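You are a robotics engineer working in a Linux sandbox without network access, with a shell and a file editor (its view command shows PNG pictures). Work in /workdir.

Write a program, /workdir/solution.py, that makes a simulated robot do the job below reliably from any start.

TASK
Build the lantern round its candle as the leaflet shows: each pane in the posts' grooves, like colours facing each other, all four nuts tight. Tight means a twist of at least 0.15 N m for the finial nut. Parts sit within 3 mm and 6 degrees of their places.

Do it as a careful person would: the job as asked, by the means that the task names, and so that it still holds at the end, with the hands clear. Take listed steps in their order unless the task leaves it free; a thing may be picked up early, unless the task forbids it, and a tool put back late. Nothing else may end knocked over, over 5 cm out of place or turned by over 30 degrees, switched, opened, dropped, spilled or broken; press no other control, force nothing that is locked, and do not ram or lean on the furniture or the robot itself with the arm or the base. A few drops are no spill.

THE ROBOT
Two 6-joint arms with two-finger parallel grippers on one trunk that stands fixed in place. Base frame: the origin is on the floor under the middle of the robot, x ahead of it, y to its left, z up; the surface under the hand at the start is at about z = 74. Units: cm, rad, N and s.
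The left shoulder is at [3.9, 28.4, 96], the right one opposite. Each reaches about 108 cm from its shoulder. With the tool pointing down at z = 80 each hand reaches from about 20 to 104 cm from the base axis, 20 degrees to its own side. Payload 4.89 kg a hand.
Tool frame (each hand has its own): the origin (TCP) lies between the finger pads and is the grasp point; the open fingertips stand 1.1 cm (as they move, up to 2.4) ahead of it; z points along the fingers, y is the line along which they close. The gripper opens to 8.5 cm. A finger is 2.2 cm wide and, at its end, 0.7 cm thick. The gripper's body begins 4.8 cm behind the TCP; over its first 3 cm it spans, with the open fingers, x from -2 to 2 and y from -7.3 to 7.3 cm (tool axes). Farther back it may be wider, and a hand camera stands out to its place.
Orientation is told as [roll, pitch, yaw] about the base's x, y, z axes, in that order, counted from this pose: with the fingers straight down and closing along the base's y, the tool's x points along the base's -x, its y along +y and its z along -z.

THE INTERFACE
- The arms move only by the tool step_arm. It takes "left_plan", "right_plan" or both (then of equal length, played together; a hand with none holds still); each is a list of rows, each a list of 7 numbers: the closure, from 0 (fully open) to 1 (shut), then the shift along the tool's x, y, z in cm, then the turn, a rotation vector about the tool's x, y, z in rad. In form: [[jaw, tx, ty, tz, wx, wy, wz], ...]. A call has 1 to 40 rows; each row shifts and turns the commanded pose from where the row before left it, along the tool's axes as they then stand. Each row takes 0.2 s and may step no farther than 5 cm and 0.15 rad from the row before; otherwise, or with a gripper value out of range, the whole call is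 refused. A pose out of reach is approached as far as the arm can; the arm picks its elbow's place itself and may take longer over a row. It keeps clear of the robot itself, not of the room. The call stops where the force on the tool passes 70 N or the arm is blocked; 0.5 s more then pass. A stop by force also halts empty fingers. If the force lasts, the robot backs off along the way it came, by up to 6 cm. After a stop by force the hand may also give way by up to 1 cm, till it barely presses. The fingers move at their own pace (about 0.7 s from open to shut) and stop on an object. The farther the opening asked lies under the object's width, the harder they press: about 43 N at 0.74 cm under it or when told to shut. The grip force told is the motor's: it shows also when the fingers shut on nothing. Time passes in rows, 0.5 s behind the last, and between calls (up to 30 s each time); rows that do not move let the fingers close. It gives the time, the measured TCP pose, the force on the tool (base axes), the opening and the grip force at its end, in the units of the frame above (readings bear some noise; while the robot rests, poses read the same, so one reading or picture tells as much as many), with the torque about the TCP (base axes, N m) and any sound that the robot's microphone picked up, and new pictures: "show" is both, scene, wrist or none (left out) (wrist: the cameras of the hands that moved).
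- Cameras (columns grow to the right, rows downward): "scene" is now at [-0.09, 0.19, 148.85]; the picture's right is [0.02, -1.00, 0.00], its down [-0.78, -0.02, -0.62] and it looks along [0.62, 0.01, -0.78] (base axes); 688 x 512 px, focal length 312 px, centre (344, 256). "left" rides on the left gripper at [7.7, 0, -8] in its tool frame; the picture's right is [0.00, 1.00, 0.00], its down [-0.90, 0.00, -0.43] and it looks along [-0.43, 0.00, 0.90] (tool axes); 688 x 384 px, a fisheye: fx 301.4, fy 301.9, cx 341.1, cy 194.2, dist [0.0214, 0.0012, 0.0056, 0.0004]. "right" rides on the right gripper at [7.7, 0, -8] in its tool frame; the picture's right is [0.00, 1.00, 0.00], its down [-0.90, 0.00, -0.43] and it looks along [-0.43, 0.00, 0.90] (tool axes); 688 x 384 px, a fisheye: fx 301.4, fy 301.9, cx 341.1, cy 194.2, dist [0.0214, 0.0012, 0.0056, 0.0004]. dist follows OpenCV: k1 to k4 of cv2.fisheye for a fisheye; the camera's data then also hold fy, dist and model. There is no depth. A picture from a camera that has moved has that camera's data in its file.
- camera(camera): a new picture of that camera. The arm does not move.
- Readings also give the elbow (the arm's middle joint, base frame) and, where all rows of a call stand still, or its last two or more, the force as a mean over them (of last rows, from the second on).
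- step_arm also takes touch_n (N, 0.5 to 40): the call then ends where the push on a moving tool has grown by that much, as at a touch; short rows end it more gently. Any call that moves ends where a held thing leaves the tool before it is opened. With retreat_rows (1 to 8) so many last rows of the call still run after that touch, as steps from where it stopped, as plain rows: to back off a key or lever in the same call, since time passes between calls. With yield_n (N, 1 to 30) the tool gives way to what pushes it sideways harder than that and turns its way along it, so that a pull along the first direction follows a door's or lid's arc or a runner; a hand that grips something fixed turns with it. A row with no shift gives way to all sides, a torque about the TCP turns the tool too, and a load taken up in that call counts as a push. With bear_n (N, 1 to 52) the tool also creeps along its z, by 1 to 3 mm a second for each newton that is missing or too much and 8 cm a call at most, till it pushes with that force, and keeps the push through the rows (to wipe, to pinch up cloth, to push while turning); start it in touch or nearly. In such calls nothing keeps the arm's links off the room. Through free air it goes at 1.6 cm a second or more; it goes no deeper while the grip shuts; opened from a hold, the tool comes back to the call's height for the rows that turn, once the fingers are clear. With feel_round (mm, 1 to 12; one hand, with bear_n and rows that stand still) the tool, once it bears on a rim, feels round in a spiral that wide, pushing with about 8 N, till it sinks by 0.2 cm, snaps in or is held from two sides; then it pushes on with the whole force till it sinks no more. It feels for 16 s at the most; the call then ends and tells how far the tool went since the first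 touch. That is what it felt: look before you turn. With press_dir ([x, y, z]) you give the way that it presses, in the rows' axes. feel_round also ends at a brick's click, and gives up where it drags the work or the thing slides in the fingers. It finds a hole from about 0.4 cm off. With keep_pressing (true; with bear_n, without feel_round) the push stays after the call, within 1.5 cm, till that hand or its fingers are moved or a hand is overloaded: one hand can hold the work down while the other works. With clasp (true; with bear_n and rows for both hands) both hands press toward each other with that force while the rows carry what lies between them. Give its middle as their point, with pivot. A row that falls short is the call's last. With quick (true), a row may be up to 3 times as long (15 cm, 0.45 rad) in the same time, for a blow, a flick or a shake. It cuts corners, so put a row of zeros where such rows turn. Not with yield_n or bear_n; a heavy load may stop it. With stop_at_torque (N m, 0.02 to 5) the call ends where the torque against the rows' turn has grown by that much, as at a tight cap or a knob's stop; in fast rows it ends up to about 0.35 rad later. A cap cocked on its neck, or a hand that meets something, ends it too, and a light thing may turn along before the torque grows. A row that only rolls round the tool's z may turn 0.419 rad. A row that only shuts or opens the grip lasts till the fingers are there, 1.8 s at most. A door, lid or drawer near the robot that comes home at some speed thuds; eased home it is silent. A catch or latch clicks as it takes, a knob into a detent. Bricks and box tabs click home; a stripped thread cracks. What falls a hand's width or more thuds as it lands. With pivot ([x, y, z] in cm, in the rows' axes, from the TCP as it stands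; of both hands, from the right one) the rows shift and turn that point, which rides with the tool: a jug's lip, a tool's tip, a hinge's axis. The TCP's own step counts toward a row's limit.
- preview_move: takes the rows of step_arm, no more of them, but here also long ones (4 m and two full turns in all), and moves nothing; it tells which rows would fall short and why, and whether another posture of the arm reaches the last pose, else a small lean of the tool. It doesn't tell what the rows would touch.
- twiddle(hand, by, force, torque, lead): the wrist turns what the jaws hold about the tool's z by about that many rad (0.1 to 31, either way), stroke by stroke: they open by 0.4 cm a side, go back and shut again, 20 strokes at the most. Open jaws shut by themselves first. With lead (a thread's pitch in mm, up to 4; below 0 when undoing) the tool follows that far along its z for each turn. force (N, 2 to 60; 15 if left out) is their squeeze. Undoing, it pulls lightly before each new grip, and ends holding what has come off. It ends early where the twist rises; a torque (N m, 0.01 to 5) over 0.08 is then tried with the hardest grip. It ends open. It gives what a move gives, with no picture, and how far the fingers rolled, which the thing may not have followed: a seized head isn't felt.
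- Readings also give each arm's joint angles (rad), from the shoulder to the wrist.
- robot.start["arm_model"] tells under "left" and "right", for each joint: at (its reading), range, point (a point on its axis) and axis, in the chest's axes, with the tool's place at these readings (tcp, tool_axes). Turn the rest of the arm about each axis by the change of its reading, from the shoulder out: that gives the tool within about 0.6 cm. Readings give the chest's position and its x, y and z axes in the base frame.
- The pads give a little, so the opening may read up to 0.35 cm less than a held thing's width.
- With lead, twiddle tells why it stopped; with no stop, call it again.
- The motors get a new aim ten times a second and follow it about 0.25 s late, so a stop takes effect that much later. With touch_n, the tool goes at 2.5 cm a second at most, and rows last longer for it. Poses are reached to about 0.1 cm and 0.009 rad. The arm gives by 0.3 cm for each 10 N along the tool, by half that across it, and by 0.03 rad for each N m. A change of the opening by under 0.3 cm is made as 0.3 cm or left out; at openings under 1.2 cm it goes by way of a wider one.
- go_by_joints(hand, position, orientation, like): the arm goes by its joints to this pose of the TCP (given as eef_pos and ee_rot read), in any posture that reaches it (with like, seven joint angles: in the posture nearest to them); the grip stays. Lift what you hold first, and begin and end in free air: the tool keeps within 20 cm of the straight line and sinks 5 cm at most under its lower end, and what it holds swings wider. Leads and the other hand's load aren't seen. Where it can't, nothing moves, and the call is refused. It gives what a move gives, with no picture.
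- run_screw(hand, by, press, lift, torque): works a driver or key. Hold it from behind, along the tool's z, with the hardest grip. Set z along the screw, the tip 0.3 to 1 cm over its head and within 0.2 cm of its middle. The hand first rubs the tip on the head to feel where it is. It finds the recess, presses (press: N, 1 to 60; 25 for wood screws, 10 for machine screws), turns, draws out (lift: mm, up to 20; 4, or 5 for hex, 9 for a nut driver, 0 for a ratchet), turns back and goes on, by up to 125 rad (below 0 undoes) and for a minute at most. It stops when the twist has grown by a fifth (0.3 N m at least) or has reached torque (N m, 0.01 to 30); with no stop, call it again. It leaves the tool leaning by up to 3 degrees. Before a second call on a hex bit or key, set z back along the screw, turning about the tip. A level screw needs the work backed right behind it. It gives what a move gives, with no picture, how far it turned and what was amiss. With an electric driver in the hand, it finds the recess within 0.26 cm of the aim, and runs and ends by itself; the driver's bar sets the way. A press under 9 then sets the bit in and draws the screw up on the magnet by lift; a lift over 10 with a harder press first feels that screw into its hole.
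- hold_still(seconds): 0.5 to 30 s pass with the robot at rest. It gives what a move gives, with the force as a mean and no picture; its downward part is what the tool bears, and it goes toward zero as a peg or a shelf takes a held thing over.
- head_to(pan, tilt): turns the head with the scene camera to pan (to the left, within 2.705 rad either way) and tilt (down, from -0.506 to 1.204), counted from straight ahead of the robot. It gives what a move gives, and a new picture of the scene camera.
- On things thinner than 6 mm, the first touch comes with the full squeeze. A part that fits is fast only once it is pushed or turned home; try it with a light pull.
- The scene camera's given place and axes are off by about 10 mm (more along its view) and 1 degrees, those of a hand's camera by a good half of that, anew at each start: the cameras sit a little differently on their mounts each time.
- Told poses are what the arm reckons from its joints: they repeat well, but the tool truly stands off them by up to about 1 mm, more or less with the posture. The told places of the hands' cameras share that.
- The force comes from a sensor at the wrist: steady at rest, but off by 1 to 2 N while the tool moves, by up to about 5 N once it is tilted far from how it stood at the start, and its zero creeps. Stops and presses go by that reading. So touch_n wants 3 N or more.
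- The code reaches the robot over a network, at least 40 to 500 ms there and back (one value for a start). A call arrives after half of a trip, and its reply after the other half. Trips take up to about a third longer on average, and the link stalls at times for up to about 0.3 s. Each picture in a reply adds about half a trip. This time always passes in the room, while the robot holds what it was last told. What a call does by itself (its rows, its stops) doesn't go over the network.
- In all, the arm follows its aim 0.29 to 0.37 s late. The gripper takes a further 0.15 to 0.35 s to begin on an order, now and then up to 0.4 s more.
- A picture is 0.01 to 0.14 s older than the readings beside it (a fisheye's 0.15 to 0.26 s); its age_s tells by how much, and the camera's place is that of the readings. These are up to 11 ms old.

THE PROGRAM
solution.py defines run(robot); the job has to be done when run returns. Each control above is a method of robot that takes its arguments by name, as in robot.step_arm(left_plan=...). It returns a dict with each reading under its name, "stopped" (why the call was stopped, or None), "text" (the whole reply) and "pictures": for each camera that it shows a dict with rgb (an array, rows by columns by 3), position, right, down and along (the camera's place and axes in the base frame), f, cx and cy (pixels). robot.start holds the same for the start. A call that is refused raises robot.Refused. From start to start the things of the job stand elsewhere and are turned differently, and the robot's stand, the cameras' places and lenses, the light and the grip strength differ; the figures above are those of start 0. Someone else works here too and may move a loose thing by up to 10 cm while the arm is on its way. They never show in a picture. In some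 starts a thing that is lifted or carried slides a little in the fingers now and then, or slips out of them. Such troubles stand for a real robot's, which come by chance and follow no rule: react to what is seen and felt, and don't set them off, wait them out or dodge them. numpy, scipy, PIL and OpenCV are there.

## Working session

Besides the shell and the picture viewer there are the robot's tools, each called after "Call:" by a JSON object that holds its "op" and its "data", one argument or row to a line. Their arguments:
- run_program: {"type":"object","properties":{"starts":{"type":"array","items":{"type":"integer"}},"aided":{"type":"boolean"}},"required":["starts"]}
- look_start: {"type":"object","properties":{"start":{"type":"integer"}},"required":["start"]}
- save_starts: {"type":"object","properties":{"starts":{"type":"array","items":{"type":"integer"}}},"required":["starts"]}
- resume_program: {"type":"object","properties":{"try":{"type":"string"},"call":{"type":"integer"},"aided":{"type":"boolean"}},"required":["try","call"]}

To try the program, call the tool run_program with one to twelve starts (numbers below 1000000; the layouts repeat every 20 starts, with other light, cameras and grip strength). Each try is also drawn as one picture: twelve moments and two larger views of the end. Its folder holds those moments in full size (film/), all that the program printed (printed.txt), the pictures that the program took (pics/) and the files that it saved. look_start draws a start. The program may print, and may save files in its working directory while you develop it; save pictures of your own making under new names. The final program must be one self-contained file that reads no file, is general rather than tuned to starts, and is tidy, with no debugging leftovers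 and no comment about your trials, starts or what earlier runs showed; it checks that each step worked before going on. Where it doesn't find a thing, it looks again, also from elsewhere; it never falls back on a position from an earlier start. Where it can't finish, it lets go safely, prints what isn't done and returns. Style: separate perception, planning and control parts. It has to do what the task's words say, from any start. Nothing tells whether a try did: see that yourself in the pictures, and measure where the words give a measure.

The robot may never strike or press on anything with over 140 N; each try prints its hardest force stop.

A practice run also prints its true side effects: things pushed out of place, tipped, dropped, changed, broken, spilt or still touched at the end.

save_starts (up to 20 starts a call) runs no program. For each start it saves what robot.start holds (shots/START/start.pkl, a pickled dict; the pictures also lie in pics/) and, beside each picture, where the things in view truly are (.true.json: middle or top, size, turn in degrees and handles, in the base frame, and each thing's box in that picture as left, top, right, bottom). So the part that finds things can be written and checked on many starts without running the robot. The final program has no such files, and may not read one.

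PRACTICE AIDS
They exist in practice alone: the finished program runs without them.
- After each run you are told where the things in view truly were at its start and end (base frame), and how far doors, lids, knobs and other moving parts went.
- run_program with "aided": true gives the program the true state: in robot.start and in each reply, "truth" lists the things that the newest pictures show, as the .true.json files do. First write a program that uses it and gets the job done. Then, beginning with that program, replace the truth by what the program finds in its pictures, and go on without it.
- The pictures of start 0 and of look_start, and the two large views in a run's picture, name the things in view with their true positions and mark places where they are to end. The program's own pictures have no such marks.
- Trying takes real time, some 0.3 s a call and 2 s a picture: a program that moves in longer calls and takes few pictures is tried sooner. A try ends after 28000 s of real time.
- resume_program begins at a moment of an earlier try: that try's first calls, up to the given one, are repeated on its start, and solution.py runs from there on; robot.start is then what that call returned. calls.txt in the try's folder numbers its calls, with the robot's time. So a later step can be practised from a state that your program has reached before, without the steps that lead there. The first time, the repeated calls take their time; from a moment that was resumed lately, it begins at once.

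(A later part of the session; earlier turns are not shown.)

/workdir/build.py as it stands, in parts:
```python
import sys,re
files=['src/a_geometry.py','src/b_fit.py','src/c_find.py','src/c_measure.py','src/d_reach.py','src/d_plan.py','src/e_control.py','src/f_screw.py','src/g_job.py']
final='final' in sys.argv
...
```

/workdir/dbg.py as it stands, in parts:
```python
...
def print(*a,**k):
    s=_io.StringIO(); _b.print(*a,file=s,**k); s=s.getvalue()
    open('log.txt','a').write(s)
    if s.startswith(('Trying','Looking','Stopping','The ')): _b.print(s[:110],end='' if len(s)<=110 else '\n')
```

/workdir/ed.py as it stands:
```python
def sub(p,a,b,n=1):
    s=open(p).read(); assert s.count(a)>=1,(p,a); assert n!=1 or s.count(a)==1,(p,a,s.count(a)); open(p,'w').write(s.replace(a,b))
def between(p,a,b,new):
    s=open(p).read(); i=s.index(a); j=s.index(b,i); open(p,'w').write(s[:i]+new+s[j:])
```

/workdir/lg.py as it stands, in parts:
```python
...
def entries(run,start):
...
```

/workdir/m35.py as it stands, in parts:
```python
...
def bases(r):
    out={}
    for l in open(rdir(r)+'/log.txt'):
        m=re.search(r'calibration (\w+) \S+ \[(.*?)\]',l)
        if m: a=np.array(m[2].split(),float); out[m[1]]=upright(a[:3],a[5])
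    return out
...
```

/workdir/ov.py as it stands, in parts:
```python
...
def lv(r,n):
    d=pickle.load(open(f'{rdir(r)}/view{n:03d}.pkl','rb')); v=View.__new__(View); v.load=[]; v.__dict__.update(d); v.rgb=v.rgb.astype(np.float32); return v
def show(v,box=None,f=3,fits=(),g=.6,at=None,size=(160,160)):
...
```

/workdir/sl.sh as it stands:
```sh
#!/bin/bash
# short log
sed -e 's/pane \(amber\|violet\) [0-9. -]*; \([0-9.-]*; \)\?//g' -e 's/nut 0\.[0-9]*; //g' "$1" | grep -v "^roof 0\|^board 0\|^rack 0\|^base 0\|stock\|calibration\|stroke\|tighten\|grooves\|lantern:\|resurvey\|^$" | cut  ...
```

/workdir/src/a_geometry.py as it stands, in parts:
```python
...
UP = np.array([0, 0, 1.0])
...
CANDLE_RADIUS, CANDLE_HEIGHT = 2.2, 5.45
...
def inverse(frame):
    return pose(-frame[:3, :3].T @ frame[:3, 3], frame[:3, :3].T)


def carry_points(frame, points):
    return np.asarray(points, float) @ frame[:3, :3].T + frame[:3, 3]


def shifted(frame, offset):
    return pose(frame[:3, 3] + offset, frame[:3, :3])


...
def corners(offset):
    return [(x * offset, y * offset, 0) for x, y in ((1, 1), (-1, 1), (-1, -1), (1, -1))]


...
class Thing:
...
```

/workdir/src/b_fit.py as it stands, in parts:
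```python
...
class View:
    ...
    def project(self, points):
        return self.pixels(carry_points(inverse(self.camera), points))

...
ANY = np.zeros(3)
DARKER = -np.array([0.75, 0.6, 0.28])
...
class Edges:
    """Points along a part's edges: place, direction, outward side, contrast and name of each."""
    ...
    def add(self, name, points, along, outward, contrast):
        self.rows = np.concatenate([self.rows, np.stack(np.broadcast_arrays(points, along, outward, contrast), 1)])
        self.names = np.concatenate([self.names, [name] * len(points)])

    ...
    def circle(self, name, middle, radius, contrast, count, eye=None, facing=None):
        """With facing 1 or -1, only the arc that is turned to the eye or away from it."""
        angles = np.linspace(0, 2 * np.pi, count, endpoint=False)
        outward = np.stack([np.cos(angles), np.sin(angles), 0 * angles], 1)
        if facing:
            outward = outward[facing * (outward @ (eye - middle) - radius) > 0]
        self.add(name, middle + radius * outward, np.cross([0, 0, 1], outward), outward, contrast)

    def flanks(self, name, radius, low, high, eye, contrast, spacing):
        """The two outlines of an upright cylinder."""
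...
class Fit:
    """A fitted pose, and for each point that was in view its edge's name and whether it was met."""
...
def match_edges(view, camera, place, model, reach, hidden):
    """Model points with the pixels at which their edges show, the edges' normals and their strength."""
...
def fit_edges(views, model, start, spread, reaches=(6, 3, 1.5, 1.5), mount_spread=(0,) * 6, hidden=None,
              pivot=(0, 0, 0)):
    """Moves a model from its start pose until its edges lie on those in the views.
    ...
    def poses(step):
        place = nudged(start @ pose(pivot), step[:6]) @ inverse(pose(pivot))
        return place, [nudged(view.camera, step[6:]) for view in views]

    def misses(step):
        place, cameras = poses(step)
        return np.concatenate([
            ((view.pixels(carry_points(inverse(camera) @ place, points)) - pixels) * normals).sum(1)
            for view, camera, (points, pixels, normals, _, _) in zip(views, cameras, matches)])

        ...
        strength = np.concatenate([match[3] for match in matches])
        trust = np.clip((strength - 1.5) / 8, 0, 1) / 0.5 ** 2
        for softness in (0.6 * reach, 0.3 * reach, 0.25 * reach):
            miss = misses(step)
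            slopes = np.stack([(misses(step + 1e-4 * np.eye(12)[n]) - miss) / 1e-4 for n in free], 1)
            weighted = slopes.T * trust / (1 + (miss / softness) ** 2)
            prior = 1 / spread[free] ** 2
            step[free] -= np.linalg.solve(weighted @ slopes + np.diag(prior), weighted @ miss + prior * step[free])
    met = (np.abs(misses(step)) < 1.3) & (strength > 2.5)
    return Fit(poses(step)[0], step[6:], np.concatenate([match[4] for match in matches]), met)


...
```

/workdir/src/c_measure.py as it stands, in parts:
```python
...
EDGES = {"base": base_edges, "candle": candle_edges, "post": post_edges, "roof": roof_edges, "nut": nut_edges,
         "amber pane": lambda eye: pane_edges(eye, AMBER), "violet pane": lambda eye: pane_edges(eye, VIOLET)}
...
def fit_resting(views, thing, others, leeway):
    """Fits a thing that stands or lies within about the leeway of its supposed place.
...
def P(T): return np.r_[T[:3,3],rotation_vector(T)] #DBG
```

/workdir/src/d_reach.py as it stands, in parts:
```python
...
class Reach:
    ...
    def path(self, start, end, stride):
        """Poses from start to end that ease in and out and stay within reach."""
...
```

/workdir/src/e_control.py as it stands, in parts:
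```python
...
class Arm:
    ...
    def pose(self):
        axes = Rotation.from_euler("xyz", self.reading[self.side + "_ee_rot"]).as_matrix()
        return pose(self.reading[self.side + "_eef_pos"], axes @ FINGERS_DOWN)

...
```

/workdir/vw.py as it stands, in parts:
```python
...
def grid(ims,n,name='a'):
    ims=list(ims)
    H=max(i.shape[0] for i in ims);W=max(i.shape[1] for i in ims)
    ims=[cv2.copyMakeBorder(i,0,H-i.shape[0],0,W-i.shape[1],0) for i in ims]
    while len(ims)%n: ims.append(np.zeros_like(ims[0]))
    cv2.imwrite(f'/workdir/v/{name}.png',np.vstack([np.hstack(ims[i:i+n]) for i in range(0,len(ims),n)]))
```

```bash
cd /workdir; echo == 19; grep -v "^pane\|^roof\|^board\|^rack\|^posts\|^base" runs/029_start19/log.txt | cut -c1-200 | head -40; echo == 12;  ./sl.sh runs/029_start12/log.txt | head -40
```

```text
== 19
      calibration right 0.9755134281200631 [71.029  7.506 74.088  0.     0.    -0.001] [ 0.16   0.494  0.063  0.002 -0.001  0.002]
      calibration left 0.9634146341463414 [70.976  7.489 73.995  0.     0.    -0.001] [-0.336 -0.199 -0.438  0.002 -0.005  0.001]
      stock [('leaflet', 90.2, 7.5), ('board', 82.2, 24.0), ('roof', 59.2, 34.2), ('rack', 74.2, -11.8), ('post', 85.6, 27.3), ('post', 79.0, 27.3), ('post', 79.0, 20.7), ('post', 85.6, 20.7), ('viole
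   [view 24 t=143 views_of]      standing candle: 0.71 [-0.101 -0.001  0.     0.   ]
      speck 136.8
   t=143.3 right candle from [85.149 -5.751] yaw -2.36 tilt 0.0 to [0.  0.  1.2]
   [view 25 t=148 pick_up]      standing candle: 0.81 [-0.033 -0.035  0.     0.   ]
DROP at row 10
DROPPED at [85.08 -5.8  93.71]
Looking again: the candle left the right hand.
      resurvey 0.9751434034416826 [ 0.01   0.056  0.     0.     0.    -0.001]
      stock [('leaflet', 90.2, 7.5), ('board', 82.2, 24.0), ('roof', 59.5, 34.5), ('rack', 74.0, -11.5), ('post', 85.6, 27.3), ('post', 79.0, 27.3), ('post', 79.0, 20.7), ('post', 85.6, 20.7), ('viole
   [view 38 t=243 views_of]      standing candle: 0.67 [-0.087 -0.177  0.     0.   ]
Looking again: the candle isn't where it was seen.
      resurvey 0.9515209125475285 [ 0.046  0.019  0.     0.     0.    -0.001]
      stock [('leaflet', 90.2, 7.5), ('board', 82.2, 24.0), ('roof', 59.2, 34.2), ('rack', 74.2, -11.8), ('post', 85.6, 27.3), ('post', 79.0, 27.3), ('post', 79.0, 20.7), ('post', 85.6, 20.7), ('viole
   [view 51 t=325 views_of]      standing candle: 0.58 [-0.059  0.067  0.     0.   ]
Looking again: the candle isn't where it was seen.
      resurvey 0.948663101604278 [ 0.023  0.034  0.     0.     0.    -0.002]
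      stock [('leaflet', 90.2, 7.5), ('board', 82.2, 24.0), ('roof', 59.2, 34.2), ('rack', 74.2, -11.8), ('post', 85.6, 27.3), ('post', 79.0, 27.3), ('post', 79.0, 20.7), ('post', 85.6, 20.7), ('viole
   [view 64 t=404 views_of]      standing candle: 0.55 [-0.071  0.075  0.     0.   ]
Looking again: the candle isn't where it was seen.
      resurvey 0.9637750238322211 [ 0.013  0.035  0.     0.     0.    -0.   ]
      stock [('leaflet', 90.2, 7.5), ('board', 82.2, 24.0), ('roof', 59.5, 34.5), ('rack', 74.0, -11.5), ('post', 85.6, 27.3), ('post', 79.0, 27.3), ('post', 79.0, 20.7), ('post', 85.6, 20.7), ('viole
   [view 77 t=484 views_of]      standing candle: 0.68 [-0.053 -0.178  0.     0.   ]
Looking again: the candle isn't where it was seen.
      resurvey 0.9658767772511848 [ 0.039  0.025  0.     0.     0.    -0.001]
      stock [('leaflet', 90.2, 7.5), ('board', 82.2, 24.0), ('roof', 59.2, 34.2), ('rack', 74.2, -11.8), ('post', 85.6, 27.3), ('post', 79.0, 27.3), ('post', 79.0, 20.7), ('post', 85.6, 20.7), ('viole
   [view 90 t=564 views_of]      standing candle: 0.65 [-0.072 -0.188  0.     0.   ]
Looking again: the candle isn't where it was seen.
      resurvey 0.9527389903329753 [ 0.017  0.034  0.     0.     0.    -0.   ]
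      stock [('leaflet', 90.2, 7.5), ('board', 82.2, 24.0), ('roof', 59.2, 34.2), ('rack', 74.2, -11.8), ('post', 85.6, 27.3), ('post', 79.0, 27.3), ('post', 79.0, 20.7), ('post', 85.6, 20.7), ('viole
   [view 103 t=640 views_of]      standing candle: 0.70 [-0.104  0.036  0.     0.   ]
Looking again: the candle isn't where it was seen.
      resurvey 0.9643861293345829 [ 0.014  0.032  0.     0.     0.    -0.002]
      stock [('leaflet', 90.2, 7.5), ('board', 82.2, 24.0), ('roof', 59.5, 34.5), ('rack', 74.0, -11.5), ('post', 85.6, 27.3), ('post', 79.0, 27.3), ('post', 79.0, 20.7), ('post', 85.6, 20.7), ('viole
   [view 116 t=717 views_of]      standing candle: 0.67 [-0.078 -0.172  0.     0.   ]
Stopping: the candle isn't where it was seen. Not done: candle, post, post, post, post, amber pane, amber pane, violet pane, violet pane, roof, nut, nut, nut, nut.
== 12
posts [0.83, 0.71, 0.75, 0.81]
candle 0.81; 
   [view 24 t=138 views_of]      standing candle: 0.88 [ 0.171 -0.03   0.     0.   ]
      speck 16.7
   t=138.0 right candle from [ 59.421 -15.53 ] yaw -1.05 tilt 0.0 to [0.  0.  1.2]
   [view 25 t=143 pick_up]      standing candle: 0.92 [0.062 0.    0.    0.   ]
DROP at row 16
DROPPED at [65.97 -2.52 90.94]
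   [view 26 t=162 confirm]      standing candle: 0.69 [-0.142  0.258  0.     0.   ]
   [view 27 t=164 confirm]      standing candle: 0.75 [0.022 0.105 0.    0.   ]
      seated [0.022 0.105 0.   ]
   [view 28 t=171 views_of]      nut stands 1.0
   t=171.1 right nut from [76.334 -5.253] yaw -0.26 tilt 0.0 to [-18.476 -13.674   0.   ]
   [view 29 t=176 pick_up]      standing nut: 1.00 [0.008 0.037 0.    0.   ]
   [view 30 t=191 hover]      held nut: 1.00 0.18
   [view 31 t=201 confirm]      standing nut: 1.00 [0.066 0.059 0.    0.   ]
   [view 32 t=217 views_of]      standing post: 1.00 [ 0.063  0.047  0.    -0.   ]
   t=217.2 left post from [72.831 13.813] yaw -1.41 tilt 0.0 to [5.2 5.2 1.2]
   [view 33 t=220 pick_up]      standing post: 1.00 [-0.017 -0.001  0.     0.002]
DROP at row 18
DROPPED at [71.75  6.06 99.86]
Looking again: the post left the left hand.
posts [0.8, 0.84, 0.94, 0.07]
post 0.6; 
   [view 46 t=317 views_of]      standing post: 0.97 [ 0.086 -0.087  0.    -0.03 ]
   t=317.2 left post from [72.118  9.281] yaw -0.55 tilt 0.0 to [5.2 5.2 1.2]
   [view 47 t=320 pick_up]      standing post: 0.97 [-0.021  0.005  0.    -0.021]
   [view 48 t=334 hover]      held post: 0.99 0.09
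      lowered 6 0.04 [ 0.7 -0.7  1.5]
   [view 49 t=352 confirm]      standing post: 0.77 [-0.022  0.016  0.     0.011]
      seated [-0.022  0.016  0.011]
   [view 50 t=359 views_of]      standing post: 1.00 [ 0.064 -0.007  0.     0.014]
   t=358.6 left post from [71.807 20.279] yaw -2.97 tilt 0.0 to [-5.2  5.2  1.2]
   [view 51 t=361 pick_up]      standing post: 1.00 [-0.009  0.019  0.    -0.004]
SHALLOW 2.3
   [view 52 t=374 hover]      held post: 0.61 0.04
      SLID post: 1.00 2.38
      lowered 6 -0.04 [0.8 0.8 0.9]
   [view 53 t=394 confirm]      standing post: 0.89 [ 0.01   0.1    0.    -0.007]
      seated [ 0.01   0.1   -0.007]
```

```bash
cd /workdir && cat ov.py | head -60; cat m69.py | head -30
```

```text
import sys,glob,pickle
sys.path.insert(0,'/workdir/src')
from b_fit import *
from vw import grid
np.set_printoptions(precision=3,suppress=True,linewidth=170)
def P(T): return np.r_[T[:3,3],rotation_vector(T)]
def rdir(r): return glob.glob(f'/workdir/runs/{r:03d}_*')[0]
def lv(r,n):
    d=pickle.load(open(f'{rdir(r)}/view{n:03d}.pkl','rb')); v=View.__new__(View); v.load=[]; v.__dict__.update(d); v.rgb=v.rgb.astype(np.float32); return v
def show(v,box=None,f=3,fits=(),g=.6,at=None,size=(160,160)):
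    if at is not None:
        c=v.project(np.array(at,float)); box=(int(np.clip(c[0]-size[0]/2,0,688-size[0])),int(np.clip(c[1]-size[1]/2,0,v.rgb.shape[0]-size[1])),*size)
    x0,y0,w,h=box or (0,0,688,v.rgb.shape[0])
    a=(255*(np.clip(v.rgb[y0:y0+h,x0:x0+w,::-1],0,255)/255.)**g).astype(np.uint8)
    a=cv2.resize(a,None,fx=f,fy=f,interpolation=cv2.INTER_CUBIC)
    for model,T in fits:
        e=model(carry_points(inverse(T),v.eye)); W=carry_points(T,e.rows[:,0]); s=v.sees(W)
        for p,ok in zip(v.project(W),s):
            q=((p-[x0,y0]+.5)*f-.5)
            cv2.circle(a,(int(round(q[0])),int(round(q[1]))),1,(0,0,255) if ok else (255,128,0),-1)
    return a
def rdir(r): return glob.glob(f'/workdir/runs/{r:03d}_*')[0] if isinstance(r,int) else f'/workdir/runs/{r[0]:03d}_start{r[1]}'
from lg import *
from c_measure import *
def helds(kind,runs=(20,21,22,23,25)):
  for run in runs:
    for d in sorted(glob.glob(f'runs/{run:03d}_start*')):
      s=int(d.split('start')[1])
      for e in entries(run,s):
        if e['what']=='held' and e['name'].endswith(kind):
            v=lv((run,s),e['n']); yield (run,s,e['n']),v,Thing(*v.held)
def drops(v,h,spread,reaches=(4,2,1.5)):
    model=group_edges([h]); down=-v.tool[2,:3]; out=[]
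    for d in np.arange(0,4.1,.3):
        st=nudged(v.tool,np.r_[d*down,0,0,0])
        f=fit_edges([v],model,st,spread,reaches); p=P(inverse(v.tool)@f.pose); out.append((soundness(f),p[:3]@down,p))
    return out
if __name__=='__main__':
  for k,v,h in helds('pane'):
    model=group_edges([h])
    f=fit_edges([v],model,v.tool,(0.03,0.05,0.03,0.005,0.003,0.005),(3,2,1.5))
    o=drops(v,h,(.03,.06,.15,.005,.003,.005))
    near=max([0]+[x[0] for x in o if abs(x[1])<.2]); far=max([(0,0)]+[x for x in o if x[1]>=.2],key=lambda x:x[0])
    if soundness(f)<.9 or far[0]>.75: print(k,h.colour,'tilt %.1f'%lean_of(v.tool),'steady %.2f (%.2f %.2f %.2f)'%(soundness(f),f.share(),f.share('side'),f.share('end')),'near %.2f far %.2f at %.2f'%(near,*far[:2]))
```

```bash
cd /workdir && cat > m80.py <<'E'
from ov import *
from c_measure import *
ims=[]
for key,n,at in (((29,19),24,[85.2,-5.7,74]),((29,19),51,[84.7,-6.4,74]),((29,19),64,[84.7,-6.4,74]),((29,12),26,[66,-2.5,75.2]),((29,12),27,[66,-2.5,75.2]),((29,12),49,[66,-2.5,75.2])):
    v=lv(key,n); T=pose(at); m,f=fit_resting([v],Thing('candle',T),[],.5); print(key,n,m,P(f))
    ims.append(show(v,at=np.add(at,[0,0,3]),size=(150,150),f=3,fits=[(candle_edges,f)],g=.8))
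grid(ims,3)
E
python3 m80.py; cat vw.py
```

```text
(29, 19) 24 0.7087378640776699 [85.14  -5.758 74.     0.     0.     0.   ]
(29, 19) 51 0.6019417475728155 [84.667 -6.435 74.     0.     0.     0.   ]
(29, 19) 64 0.5576923076923077 [84.667 -6.433 74.     0.     0.     0.   ]
(29, 12) 26 0.7087378640776699 [65.983 -2.252 75.2    0.     0.     0.   ]
(29, 12) 27 0.78 [66.391 -2.244 75.2    0.     0.     0.   ]
(29, 12) 49 0.7608695652173914 [66.058 -2.378 75.2    0.     0.     0.   ]
import pickle,cv2,numpy as np
def load(r): 
    import glob
    return pickle.load(open(glob.glob(f'/workdir/runs/{r:03d}_*/shots.pkl')[0],'rb'))
def z(im,x0,y0,w,h,f,g=.6):
    a=im[y0:y0+h,x0:x0+w,::-1]
    a=(255*(a/255.)**g).astype(np.uint8)
    return cv2.resize(a,None,fx=f,fy=f,interpolation=cv2.INTER_CUBIC)
def grid(ims,n,name='a'):
    ims=list(ims)
    H=max(i.shape[0] for i in ims);W=max(i.shape[1] for i in ims)
    ims=[cv2.copyMakeBorder(i,0,H-i.shape[0],0,W-i.shape[1],0) for i in ims]
    while len(ims)%n: ims.append(np.zeros_like(ims[0]))
    cv2.imwrite(f'/workdir/v/{name}.png',np.vstack([np.hstack(ims[i:i+n]) for i in range(0,len(ims),n)]))
```

View /workdir/v/a.png

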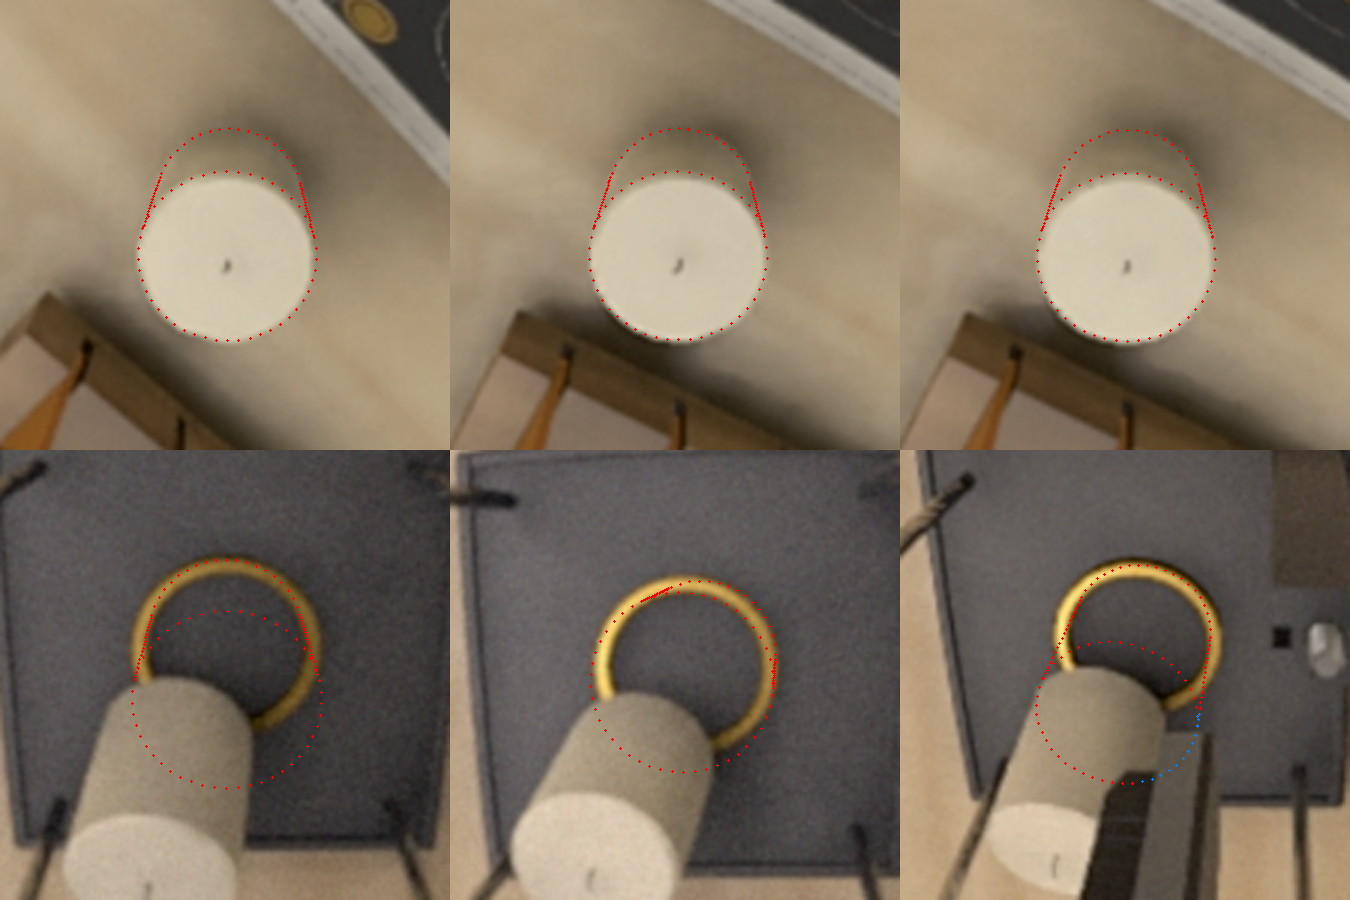

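```bash
cd /workdir && grep -n "def candle_edges" -A14 old/src_d/b_fit.py; grep -n "candle" old/src_d/c_measure.py old/src_d/b_fit.py | head -20; cat lg.py; grep -h -E "(standing|toppled|held) candle" runs/02[5-9]*/log.txt | sed -e 's/.*t=[0-9]* //' | awk '{print $1,$2,$4}' | sort | awk '{k=$1" "$2; a[k]=a[k]" "$3} END {for (k in a) print k, a[k]}'
```

```text
156:def candle_edges(eye):
157-    edges = Edges()
158-    for height, way in ((CANDLE_HEIGHT, 1), (0, -1)):
159-        edges.circle("brim", UP * height, CANDLE_RADIUS, ANY, 48, eye, None if (eye[2] - height) * way > 3 else 1)
160-    edges.flanks("flank", CANDLE_RADIUS, 0, CANDLE_HEIGHT, eye, ANY, 0.3)
161-    return edges
162-
163-
164-def post_edges(eye):
165-    edges = Edges()
166-    for height, way in ((POST_HEIGHT, 1), (0, -1)):
167-        end_shows = (eye[2] - height) * way > 2
168-        if end_shows:
169-            edges.circle("bore", UP * height, BORE_RADIUS, DARKER, 20)
170-        for (out, along, depth, half), side in product(box_sides(POST_HALF, POST_HALF), (-1, 1)):
old/src_d/c_measure.py:6:EDGES = {"base": base_edges, "candle": candle_edges, "post": post_edges, "roof": roof_edges, "nut": nut_edges,
old/src_d/c_measure.py:8:ROUND = ("candle", "nut")
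old/src_d/c_measure.py:13:    return standing_candle_edges if thing.kind == "candle" and not thing.toppled else EDGES[thing.name]
old/src_d/c_measure.py:68:def wick_on_top(view, candle):
old/src_d/c_measure.py:69:    """Whether a speck shows in the middle of a standing candle's top."""
old/src_d/c_measure.py:71:    disc = carry_points(candle.pose, np.stack([x, y, np.full_like(x, CANDLE_HEIGHT + 0.2)], -1))
old/src_d/c_measure.py:78:def wick_ahead(views, candle):
old/src_d/c_measure.py:79:    """A lying candle's pose, turned end for end if the wick sticks out more plainly at its foot."""
old/src_d/c_measure.py:91:    return max(candle.pose, candle.end_for_end().pose, key=plainness)
old/src_d/c_measure.py:107:    """The post or candle that has fallen, or None. The end that lies nearer to where it fell is taken for its foot."""
old/src_d/c_measure.py:151:    if held.kind == "candle":                       # it slides along its axis
old/src_d/c_measure.py:153:        fit = best_fit([view], candle_edges, start, (0.05, 0.05, 0.3, 0, 0, 0),
old/src_d/b_fit.py:148:def standing_candle_edges(eye):
old/src_d/b_fit.py:156:def candle_edges(eye):
"""parse logs: yields (run,start,view,caller,line)"""
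from ov import *
import re,os
def entries(run,start):
    d=rdir((run,start)); f=d+'/log.txt'
    if not os.path.exists(f): f=d+'/printed.txt'
    cur=None; out=[]
    for l in open(f):
        m=re.search(r't=[\d.]+ (left|right) ([a-z ]+) from \[\s*(\S+)\s+(\S+?)\s*\] yaw (\S+) tilt (\S+)',l)
        if m: cur=dict(side=m[1],name=m[2],xy=(float(m[3]),float(m[4])),yaw=float(m[5]),tilt=float(m[6]))
        m=re.search(r'\[view (\d+) t=\d+ (\w+)\]\s+(standing|held) ([a-z ]+):',l)
        if m: out.append(dict(n=int(m[1]),by=m[2],what=m[3],name=m[4],cur=cur,line=l.strip()))
    return out
def surveys(run,st):
    d=rdir((run,st)); out=[]; cur=[]
    for f in sorted(glob.glob(d+'/view*.pkl')):
        n=int(f[-7:-4]); v=lv((run,st),n)
        if 'survey_views' in v.by:
            cur.append(v)
            if len(cur)==12: out.append(cur); cur=[]
    from c_find import wood_tint
    for s in out:
        for h in (s[:6],s[6:]):
            w=wood_tint(h,74.02)
            for v in h: v.wood=w
    return out
hover] held  0.31 0.87 0.88 0.90 0.93 0.93 0.93 0.94 0.94 0.95 0.95 0.95 0.95 0.95 0.96 0.96 0.97 0.97 0.98 0.98 0.99
pick_up] standing  0.19 0.66 0.73 0.76 0.77 0.79 0.81 0.86 0.86 0.86 0.87 0.88 0.90 0.90 0.91 0.92 0.93 0.93 0.94 0.95 0.95 0.96 0.99 0.99 0.99
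confirm] standing  0.69 0.75 0.91 0.91 0.91 0.92 0.93 0.93 0.93 0.93 0.94 0.94 0.95 0.96 0.96 0.96 0.96 0.96 0.97 0.98 0.99 1.00 1.00
views_of] standing  0.55 0.58 0.65 0.67 0.67 0.68 0.70 0.71 0.88 0.89 0.92 0.93 0.93 0.94 0.94 0.94 0.95 0.95 0.96 0.96 0.96 0.96 0.96 0.97 0.97 0.97 0.98 0.98 0.99 0.99 1.00 1.00
```

```bash
cd /workdir && sed -n 148,154p old/src_d/b_fit.py; ls runs | tr '\n' ' ' | cut -c1-1500; cat > m81.py <<'E'
from lg import *
from c_measure import *
from m35 import bases
def cands():
  for d in sorted(glob.glob('runs/02[0-9]_start*')):
    run,s=int(d[5:8]),int(d.split('start')[1])
    if not os.path.exists(d+'/log.txt'): continue
    es=entries(run,s)
    try: B=bases((run,s))
    except Exception as e: continue
    for i,e in enumerate(es):
        if e['name']=='candle' and e['what']=='standing':
            v=lv((run,s),e['n']); b=B[v.side]
            cur=e['cur'] if e['by']=='pick_up' else next((x['cur'] for x in es[i:] if x['by']=='pick_up' and x['name']=='candle'),None)
            if e['by']=='confirm': T=pose(b[:3,3]+[0,0,1.2])
            elif cur: T=pose([*cur['xy'],b[2,3]])
            else: continue
            yield (run,s,e['n'],e['by']),v,T
if __name__=='__main__':
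  R={}
  for k,v,T in cands():
    m,f=fit_resting([v],Thing('candle',T),[],.5)
    if m<.6: continue
    eye=carry_points(inverse(f),v.eye)
    for name,h,fac in (('topnear',CANDLE_HEIGHT,1),('topfar',CANDLE_HEIGHT,-1),('foot',0,1)):
        def model(eye):
            e=Edges(); e.circle('b',UP*h,2.2,-DARKER if h else ANY,48,eye,fac); return e
        pts,px,n,st,_=match_edges(v,v.camera,f,model,4,None)
        if len(pts)<5: continue
        W=carry_points(f,pts); off=((px-v.project(W))*n).sum(1); scale=np.linalg.norm(v.eye-W,axis=1).mean()/301
        R.setdefault((k[3],name),[]).append((np.median(off)*scale,np.percentile(st,25)))
  for k,a in sorted(R.items()): a=np.array(a); print(k,len(a),'off',np.percentile(a[:,0],[5,50,95]),'strength q25',np.percentile(a[:,1],[0,10,50]))
E
python3 m81.py
```

```text
def standing_candle_edges(eye):
    edges = Edges()
    edges.circle("top", UP * CANDLE_HEIGHT, CANDLE_BRIM, PALER, 48, eye, -1)
    edges.circle("brim", UP * CANDLE_HEIGHT, CANDLE_BRIM, ANY, 48, eye, 1)
    edges.flanks("flank", CANDLE_RADIUS, 1.0, CANDLE_HEIGHT, eye, ANY, 0.4)
    return edges

002_start5 003_start4 004_start4 005_start4 006_start4 007_start4 008_start4 009_start4 010_start4 011_start4 012_start4 013_start4 014_start4 015_start0 015_start1 015_start2 015_start3 016_start1 016_start2 016_start3 016_start5 016_start6 016_start7 016_start8 016_start9 017_start4 018_start0 019_start1 019_start2 019_start3 019_start4 019_start5 019_start6 019_start7 019_start8 020_start10 020_start11 020_start13 020_start3 020_start4 020_start5 020_start8 020_start9 021_start0 021_start1 021_start12 021_start14 021_start15 021_start16 021_start17 021_start18 021_start19 021_start2 021_start6 021_start7 022_start20 022_start24 022_start29 022_start35 023_start42 023_start44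 023_start49 023_start52 024_start0 025_start14 025_start21 025_start22 025_start23 025_start25 025_start26 025_start27 025_start28 026_start14 026_start25 026_start28 026_start3 027_start14 027_start25 027_start3 028_start17 028_start25 028_start26 028_start3 029_start12 029_start19 029_start2 029_start7 
('confirm', 'foot') 49 off [-0.069 -0.036  0.123] strength q25 [13.653 17.383 24.797]
('confirm', 'topfar') 49 off [-0.028  0.01   0.022] strength q25 [ 0.266 44.739 74.832]
('confirm', 'topnear') 49 off [0.    0.014 0.045] strength q25 [ 2.102 21.306 30.43 ]
('look_over', 'foot') 26 off [-0.022  0.004  0.025] strength q25 [4.283 4.601 5.658]
('look_over', 'topfar') 26 off [-0.037 -0.014 -0.002] strength q25 [23.518 25.46  34.196]
('look_over', 'topnear') 26 off [-0.028 -0.005  0.002] strength q25 [12.951 17.433 22.986]
('pick_up', 'foot') 55 off [-0.005  0.013  0.035] strength q25 [3.535 4.443 5.279]
('pick_up', 'topfar') 55 off [-0.051 -0.006  0.018] strength q25 [1.529 2.731 7.858]
('pick_up', 'topnear') 55 off [-0.018 -0.     0.007] strength q25 [ 4.154 11.397 17.01 ]
('views_of', 'foot') 36 off [-0.022  0.002  0.026] strength q25 [4.577 4.946 5.76 ]
('views_of', 'topfar') 36 off [-0.035 -0.018 -0.004] strength q25 [16.881 23.077 32.047]
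('views_of', 'topnear') 36 off [-0.029 -0.008  0.007] strength q25 [11.019 13.444 19.565]
```

```bash
cd /workdir && cat > m82.py <<'E'
from ov import *
from c_measure import *
for key,n,at in (((29,19),24,[85.2,-5.7,74]),((29,19),64,[84.7,-6.4,74]),((29,19),25,[85.2,-5.7,74])):
  for z in (74,74.08):
    v=lv(key,n); T=pose([*at[:2],z]); m,f=fit_resting([v],Thing('candle',T),[],.5); print(key,n,m,P(f),v.eye)
    for name,h,fac in (('topnear',CANDLE_HEIGHT,1),('topfar',CANDLE_HEIGHT,-1),('foot',0,1),('flank',0,0)):
        def model(eye):
            e=Edges()
            if fac: e.circle('b',UP*h,2.2,ANY,48,eye,fac)
            else: e.flanks("flank", CANDLE_RADIUS, 0, CANDLE_HEIGHT, eye, ANY, 0.3)
            return e
        pts,px,nn,st,_=match_edges(v,v.camera,f,model,4,None)
        W=carry_points(f,pts); off=((px-v.project(W))*nn).sum(1)
        if z==74: print(' ',name,len(st),np.round(off[::2],1).tolist(),np.round(st[::2]).astype(int).tolist())
E
python3 m82.py
```

```text
(29, 19) 24 0.7087378640776699 [85.14  -5.758 74.     0.     0.     0.   ] [ 90.486  -0.82  100.528]
  topnear 19 [-2.0, -2.2, -2.4, -2.2, -0.1, -0.1, -0.2, -0.4, -2.0, -2.1] [43, 39, 33, 36, 28, 36, 25, 26, 49, 45]
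  topfar 29 [-0.2, 0.2, -0.3, 0.2, 0.4, 0.5, -0.1, 0.7, 0.1, -0.7, -0.9, -0.9, -1.2, -1.7, -1.7] [34, 50, 42, 55, 64, 71, 54, 47, 34, 35, 34, 35, 39, 42, 50]
  foot 19 [0.0, -0.1, -0.6, 0.5, 0.9, 1.3, 0.3, 0.3, 0.1, -0.1] [13, 10, 3, 3, 7, 7, 3, 11, 17, 15]
  flank 36 [0.2, 0.1, 0.1, 0.3, -0.3, -3.5, -2.7, -2.3, -1.9, 0.9, 0.9, 1.2, -3.5, -2.5, -1.4, -1.0, -0.8, -0.5] [16, 15, 13, 13, 13, 42, 49, 48, 48, 9, 8, 6, 23, 23, 28, 27, 26, 28]
(29, 19) 24 0.6990291262135923 [85.158 -5.74  74.08   0.     0.     0.   ] [ 90.486  -0.82  100.528]
(29, 19) 64 0.5576923076923077 [84.667 -6.433 74.     0.     0.     0.   ] [ 91.154  -3.053 100.595]
  topnear 19 [-2.2, -0.8, -0.1, -0.4, -1.1, -0.7, -1.8, -1.4, -1.8, -2.0] [43, 32, 35, 29, 25, 26, 21, 37, 40, 43]
  topfar 29 [-1.7, -0.1, -0.0, 0.2, 0.4, 0.7, 0.5, 0.8, 0.7, 0.6, 0.2, -0.3, -0.8, -1.4, -1.1] [26, 45, 44, 85, 92, 105, 103, 83, 75, 60, 37, 31, 29, 34, 36]
  foot 19 [0.3, -3.6, -2.5, 0.4, 1.2, -1.5, 0.5, 0.4, 0.2, 0.1] [13, 4, 3, 4, 4, 2, 9, 14, 15, 13]
  flank 36 [0.2, 0.2, 0.3, 0.3, 1.7, -3.0, -2.1, -1.7, -1.2, 0.4, 0.6, -1.5, 3.4, -2.8, -2.0, -2.3, -2.1, -1.6] [11, 10, 6, 2, 1, 35, 38, 37, 35, 10, 7, 7, 6, 21, 25, 21, 20, 21]
(29, 19) 64 0.5436893203883495 [84.691 -6.417 74.08   0.     0.     0.   ] [ 91.154  -3.053 100.595]
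(29, 19) 25 0.8155339805825242 [85.096 -5.795 74.     0.     0.     0.   ] [90.405 -0.821 92.679]
  topnear 19 [-3.3, -3.6, -0.0, -0.1, -0.3, -4.1, -0.5, 1.3, -2.6, -3.0] [19, 32, 17, 20, 12, 16, 9, 10, 27, 26]
  topfar 29 [-0.2, 0.1, 0.6, 0.8, 0.9, 1.1, 1.0, 0.8, 1.4, 0.3, 0.1, -0.4, -0.9, -1.6, -1.9] [24, 23, 76, 91, 92, 97, 93, 66, 34, 20, 17, 13, 11, 20, 25]
  foot 19 [0.9, -2.4, 2.7, 1.6, 1.4, 1.1, 4.2, 0.6, 0.6, 0.7] [18, 4, 5, 6, 5, 6, 3, 11, 14, 17]
  flank 36 [0.7, 1.1, 1.0, 1.0, 1.0, 1.1, -1.8, -0.8, -2.8, 0.6, -2.0, -2.0, -1.2, -1.4, 0.6, 0.6, 0.6, 0.5] [13, 17, 13, 13, 13, 8, 11, 17, 26, 5, 6, 5, 6, 7, 8, 6, 10, 9]
(29, 19) 25 0.8058252427184466 [85.133 -5.777 74.08   0.     0.     0.   ] [90.405 -0.821 92.679]
```

```bash
cd /workdir && cat > m83.py <<'E'
from m81 import *
import c_measure as cm
C=list(cands())
def mk(r,h,hi,sp):
    def model(eye):
        e=Edges()
        for height,rad,way in ((h,r,1),(0,2.2,-1)):
            e.circle("brim",UP*height,rad,ANY,48,eye,None if (eye[2]-height)*way>3 else 1)
        e.flanks("flank",2.2,0,hi,eye,ANY,sp); return e
    return model
base=None
for var in ((2.2,5.45,5.45,.3),(2.15,5.45,5.45,.3),(2.15,5.45,4.5,.5),(2.13,5.5,4.5,.5),(2.1,5.5,4.5,.5),(2.16,5.5,4.,.5),(2.16,5.55,4.,.5),(2.13,5.6,4.,.5)):
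    cm.EDGES['candle']=mk(*var); R={}; ps=[]
    for k,v,T in C:
        m,f=fit_resting([v],Thing('candle',T),[],.5); R.setdefault(k[3].replace('look_over','views_of'),[]).append(m); ps.append(np.r_[m,(f[:2,3]-T[:2,3])@(v.eye-f[:3,3])[:2]/np.linalg.norm((v.eye-f[:3,3])[:2])])
    ps=np.array(ps); by=np.array([k[3] for k,_,_ in C])
    print(var,{k:(np.sort(a)[:5].round(2).tolist(),round(np.median(a),2)) for k,a in R.items()},'bias',[round(np.median(ps[by==b,1]),3) for b in ('pick_up','confirm')])
E
python3 m83.py 2>&1 | sed 's/np.float64//g'
```

```text
(2.2, 5.45, 5.45, 0.3) {'views_of': ([0.0, 0.44, 0.66, 0.67, 0.7], (0.94)), 'pick_up': ([0.26, 0.34, 0.38, 0.48, 0.82], (0.94)), 'confirm': ([0.0, 0.0, 0.0, 0.54, 0.56], (0.94))} bias [(-0.043), (0.003)]
(2.15, 5.45, 5.45, 0.3) {'views_of': ([0.0, 0.44, 0.74, 0.77, 0.79], (0.94)), 'pick_up': ([0.24, 0.35, 0.37, 0.48, 0.63], (0.88)), 'confirm': ([0.0, 0.0, 0.0, 0.57, 0.57], (0.95))} bias [(-0.017), (-0.01)]
(2.15, 5.45, 4.5, 0.5) {'views_of': ([0.0, 0.48, 0.79, 0.8, 0.8], (0.93)), 'pick_up': ([0.27, 0.33, 0.35, 0.51, 0.66], (0.85)), 'confirm': ([0.0, 0.0, 0.0, 0.5, 0.59], (0.95))} bias [(-0.009), (-0.005)]
(2.13, 5.5, 4.5, 0.5) {'views_of': ([0.0, 0.48, 0.84, 0.87, 0.87], (0.92)), 'pick_up': ([0.26, 0.33, 0.38, 0.49, 0.65], (0.81)), 'confirm': ([0.0, 0.0, 0.0, 0.5, 0.6], (0.84))} bias [(0.013), (-0.015)]
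(2.1, 5.5, 4.5, 0.5) {'views_of': ([0.0, 0.48, 0.71, 0.71, 0.72], (0.8)), 'pick_up': ([0.27, 0.31, 0.34, 0.48, 0.54], (0.74)), 'confirm': ([0.0, 0.0, 0.0, 0.52, 0.58], (0.78))} bias [(0.018), (-0.06)]
(2.16, 5.5, 4.0, 0.5) {'views_of': ([0.0, 0.52, 0.75, 0.75, 0.76], (0.94)), 'pick_up': ([0.26, 0.32, 0.37, 0.53, 0.83], (0.92)), 'confirm': ([0.0, 0.0, 0.0, 0.49, 0.55], (0.89))} bias [(0.001), (0.027)]
(2.16, 5.55, 4.0, 0.5) {'views_of': ([0.0, 0.52, 0.72, 0.75, 0.76], (0.93)), 'pick_up': ([0.21, 0.33, 0.34, 0.49, 0.82], (0.93)), 'confirm': ([0.0, 0.0, 0.0, 0.48, 0.55], (0.86))} bias [(0.02), (0.051)]
(2.13, 5.6, 4.0, 0.5) {'views_of': ([0.0, 0.52, 0.81, 0.84, 0.84], (0.93)), 'pick_up': ([0.24, 0.33, 0.33, 0.51, 0.71], (0.86)), 'confirm': ([0.0, 0.0, 0.0, 0.5, 0.55], (0.85))} bias [(0.044), (0.042)]
```

```bash
cd /workdir && python3 - <<'E'
from ed import *
p='src/b_fit.py'
sub(p,'''    met = (np.abs(misses(step)) < 1.3) & (strength > 2.5)
    return Fit(poses(step)[0], step[6:], np.concatenate([match[4] for match in matches]), met)''','''    names = np.concatenate([match[4] for match in matches])
    met = (np.abs(misses(step)) < 1.3) & (strength > 2.5)
    return Fit(poses(step)[0], step[6:], names, met)''')
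E
cat > m84.py <<'E'
from m81 import *
import c_measure as cm
C=list(cands())
def mk(r,h,hi,sp):
    def model(eye):
        e=Edges()
        for height,rad,way in ((h,r,1),(0,2.2,-1)):
            e.circle("brim",UP*height,rad,ANY,48,eye,None if (eye[2]-height)*way>3 else 1)
        e.flanks("flank",2.2,0,hi,eye,ANY,sp); return e
    return model
rng=np.random.default_rng(0)
for var in ((2.2,5.45,5.45,.3),(2.17,5.47,4.5,.5),(2.16,5.5,4.5,.5)):
 for reaches in ((10,6,3,1.5,1.5),(10,6,3,2.5)):
    model=mk(*var); R={}; N=[]
    def merit(v,T):
        fs=[]
        for tr in [(0,0,0)]+corners(.35):
            f=fit_edges([v],model,shifted(T,tr),(.5,.5,0,0,0,0),reaches)
            pts,px,n,st,_=match_edges(v,v.camera,f.pose,model,reaches[-1],None)
            off=((px-v.project(carry_points(f.pose,pts)))*n).sum(1)
            fs.append(((abs(off)<reaches[-1]-.2)&(st>2.5)).mean() if len(st) else 0)
            if fs[-1]>.92: break
        return max(fs)
    for k,v,T in C:
        R.setdefault(k[3].replace('look_over','views_of'),[]).append(merit(v,T))
        if k[3]!='confirm': a=rng.uniform(0,6.3); N.append(merit(v,shifted(T,rng.uniform(2,6)*np.array([np.cos(a),np.sin(a),0]))))
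    print(var,reaches[-1],{k:(np.sort(a)[:7].round(2).tolist(),float(round(np.median(a),2))) for k,a in R.items()},'neg',np.sort(N)[-5:].round(2))
E
python3 m84.py 2>&1
```

```text
(2.2, 5.45, 5.45, 0.3) 1.5 {'views_of': ([0.0, 0.44, 0.66, 0.67, 0.7, 0.73, 0.73], 0.94), 'pick_up': ([0.27, 0.34, 0.38, 0.48, 0.84, 0.85, 0.85], 0.94), 'confirm': ([0.0, 0.0, 0.0, 0.56, 0.6, 0.63, 0.69], 0.94)} neg [0.64 0.66 0.66 0.66 0.68]
(2.2, 5.45, 5.45, 0.3) 2.5 {'views_of': ([0.0, 0.47, 0.91, 0.92, 0.93, 0.93, 0.94], 0.98), 'pick_up': ([0.38, 0.43, 0.47, 0.71, 0.92, 0.93, 0.96], 0.99), 'confirm': ([0.0, 0.0, 0.0, 0.63, 0.69, 0.81, 0.85], 1.0)} neg [0.81 0.81 0.82 0.82 0.89]
(2.17, 5.47, 4.5, 0.5) 1.5 {'views_of': ([0.0, 0.52, 0.72, 0.73, 0.74, 0.76, 0.85], 0.94), 'pick_up': ([0.32, 0.35, 0.36, 0.48, 0.82, 0.82, 0.85], 0.91), 'confirm': ([0.0, 0.0, 0.0, 0.48, 0.56, 0.62, 0.65], 0.92)} neg [0.61 0.62 0.64 0.64 0.69]
(2.17, 5.47, 4.5, 0.5) 2.5 {'views_of': ([0.0, 0.55, 0.93, 0.93, 0.93, 0.94, 0.95], 0.98), 'pick_up': ([0.36, 0.45, 0.45, 0.69, 0.93, 0.94, 0.94], 0.99), 'confirm': ([0.0, 0.0, 0.0, 0.56, 0.73, 0.76, 0.8], 1.0)} neg [0.79 0.8  0.81 0.81 0.83]
(2.16, 5.5, 4.5, 0.5) 1.5 {'views_of': ([0.0, 0.52, 0.74, 0.75, 0.75, 0.79, 0.84], 0.94), 'pick_up': ([0.26, 0.35, 0.35, 0.51, 0.82, 0.84, 0.84], 0.92), 'confirm': ([0.0, 0.0, 0.0, 0.49, 0.56, 0.65, 0.66], 0.9)} neg [0.6  0.61 0.62 0.65 0.65]
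(2.16, 5.5, 4.5, 0.5) 2.5 {'views_of': ([0.0, 0.55, 0.93, 0.93, 0.94, 0.95, 0.95], 0.98), 'pick_up': ([0.38, 0.44, 0.45, 0.71, 0.93, 0.93, 0.94], 0.99), 'confirm': ([0.0, 0.0, 0.0, 0.57, 0.73, 0.74, 0.8], 0.99)} neg [0.84 0.84 0.84 0.86 0.92]
```

```bash
cd /workdir && grep -n "PALER =\|CANDLE_BRIM" old/src_d/*.py | head -3; python3 - <<'E'
s=open('m84.py').read()
a=s.index('def mk('); b=s.index('rng=')
s=s[:a]+'''PALER=np.array([.4,.5,.77])
def mk(r,h,foot,fl):
    def model(eye):
        e=Edges()
        e.circle("top",UP*h,r,PALER,48)
        if foot: e.circle("foot",UP*0,2.2,ANY,foot,eye,1)
        if fl: e.flanks("flank",2.2,0,4.5,eye,ANY,fl)
        return e
    return model
'''+s[b:]
s=s.replace('((2.2,5.45,5.45,.3),(2.17,5.47,4.5,.5),(2.16,5.5,4.5,.5))','((2.17,5.47,0,0),(2.17,5.47,0,.6),(2.17,5.47,24,.9))')
s=s.replace("if k[3]!='confirm':","for _ in range(2*(k[3]!='confirm')):")
s=s.replace("    print(var","    print([round(merit(lv((29,12),n),pose([66,-2.5,75.2])),2) for n in (26,27,49)],var")
open('m85.py','w').write(s)
E
python3 m85.py 2>&1 | sed 's/np.float64//g'
```

```text
old/src_d/a_geometry.py:26:CANDLE_RADIUS, CANDLE_BRIM, CANDLE_HEIGHT = 2.2, 2.15, 5.45
old/src_d/b_fit.py:79:PALER = np.array([0.1, 0.4, 0.9])
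old/src_d/b_fit.py:150:    edges.circle("top", UP * CANDLE_HEIGHT, CANDLE_BRIM, PALER, 48, eye, -1)
[(0.31), (0.77), (0.53)] (2.17, 5.47, 0, 0) 1.5 {'views_of': ([0.0, 0.0, 0.79, 0.79, 0.85, 0.88, 0.88], 0.98), 'pick_up': ([0.12, 0.21, 0.23, 0.27, 0.67, 0.71, 0.75], 0.92), 'confirm': ([0.0, 0.0, 0.0, 0.27, 0.31, 0.52, 0.77], 1.0)} neg [0.52 0.52 0.52 0.6  0.67]
[(0.46), (0.79), (0.73)] (2.17, 5.47, 0, 0) 2.5 {'views_of': ([0.0, 0.0, 0.98, 0.98, 0.98, 0.98, 0.98], 1.0), 'pick_up': ([0.17, 0.29, 0.31, 0.33, 0.77, 0.81, 0.83], 0.96), 'confirm': ([0.0, 0.0, 0.0, 0.38, 0.42, 0.79, 0.96], 1.0)} neg [0.67 0.67 0.69 0.69 0.73]
[(0.41), (0.75), (0.59)] (2.17, 5.47, 0, 0.6) 1.5 {'views_of': ([0.0, 0.4, 0.73, 0.75, 0.77, 0.77, 0.84], 0.97), 'pick_up': ([0.16, 0.19, 0.2, 0.3, 0.72, 0.77, 0.77], 0.92), 'confirm': ([0.0, 0.0, 0.0, 0.41, 0.41, 0.44, 0.55], 0.96)} neg [0.55 0.62 0.95 0.97 0.98]
[(0.56), (0.84), (0.75)] (2.17, 5.47, 0, 0.6) 2.5 {'views_of': ([0.0, 0.43, 0.97, 0.97, 0.97, 0.97, 0.98], 1.0), 'pick_up': ([0.19, 0.28, 0.33, 0.41, 0.84, 0.88, 0.88], 0.97), 'confirm': ([0.0, 0.0, 0.0, 0.5, 0.53, 0.58, 0.61], 1.0)} neg [0.66 0.66 0.67 0.73 0.81]
[(0.39), (0.7), (0.47)] (2.17, 5.47, 24, 0.9) 1.5 {'views_of': ([0.0, 0.56, 0.75, 0.75, 0.76, 0.78, 0.82], 0.96), 'pick_up': ([0.16, 0.21, 0.28, 0.34, 0.72, 0.73, 0.78], 0.91), 'confirm': ([0.0, 0.0, 0.0, 0.34, 0.37, 0.44, 0.48], 0.93)} neg [0.51 0.51 0.54 0.54 0.58]
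[(0.54), (0.8), (0.59)] (2.17, 5.47, 24, 0.9) 2.5 {'views_of': ([0.0, 0.56, 0.94, 0.96, 0.96, 0.96, 0.97], 0.99), 'pick_up': ([0.22, 0.26, 0.31, 0.41, 0.82, 0.84, 0.88], 0.97), 'confirm': ([0.0, 0.0, 0.0, 0.44, 0.49, 0.55, 0.57], 1.0)} neg [0.63 0.65 0.66 0.67 0.71]
```

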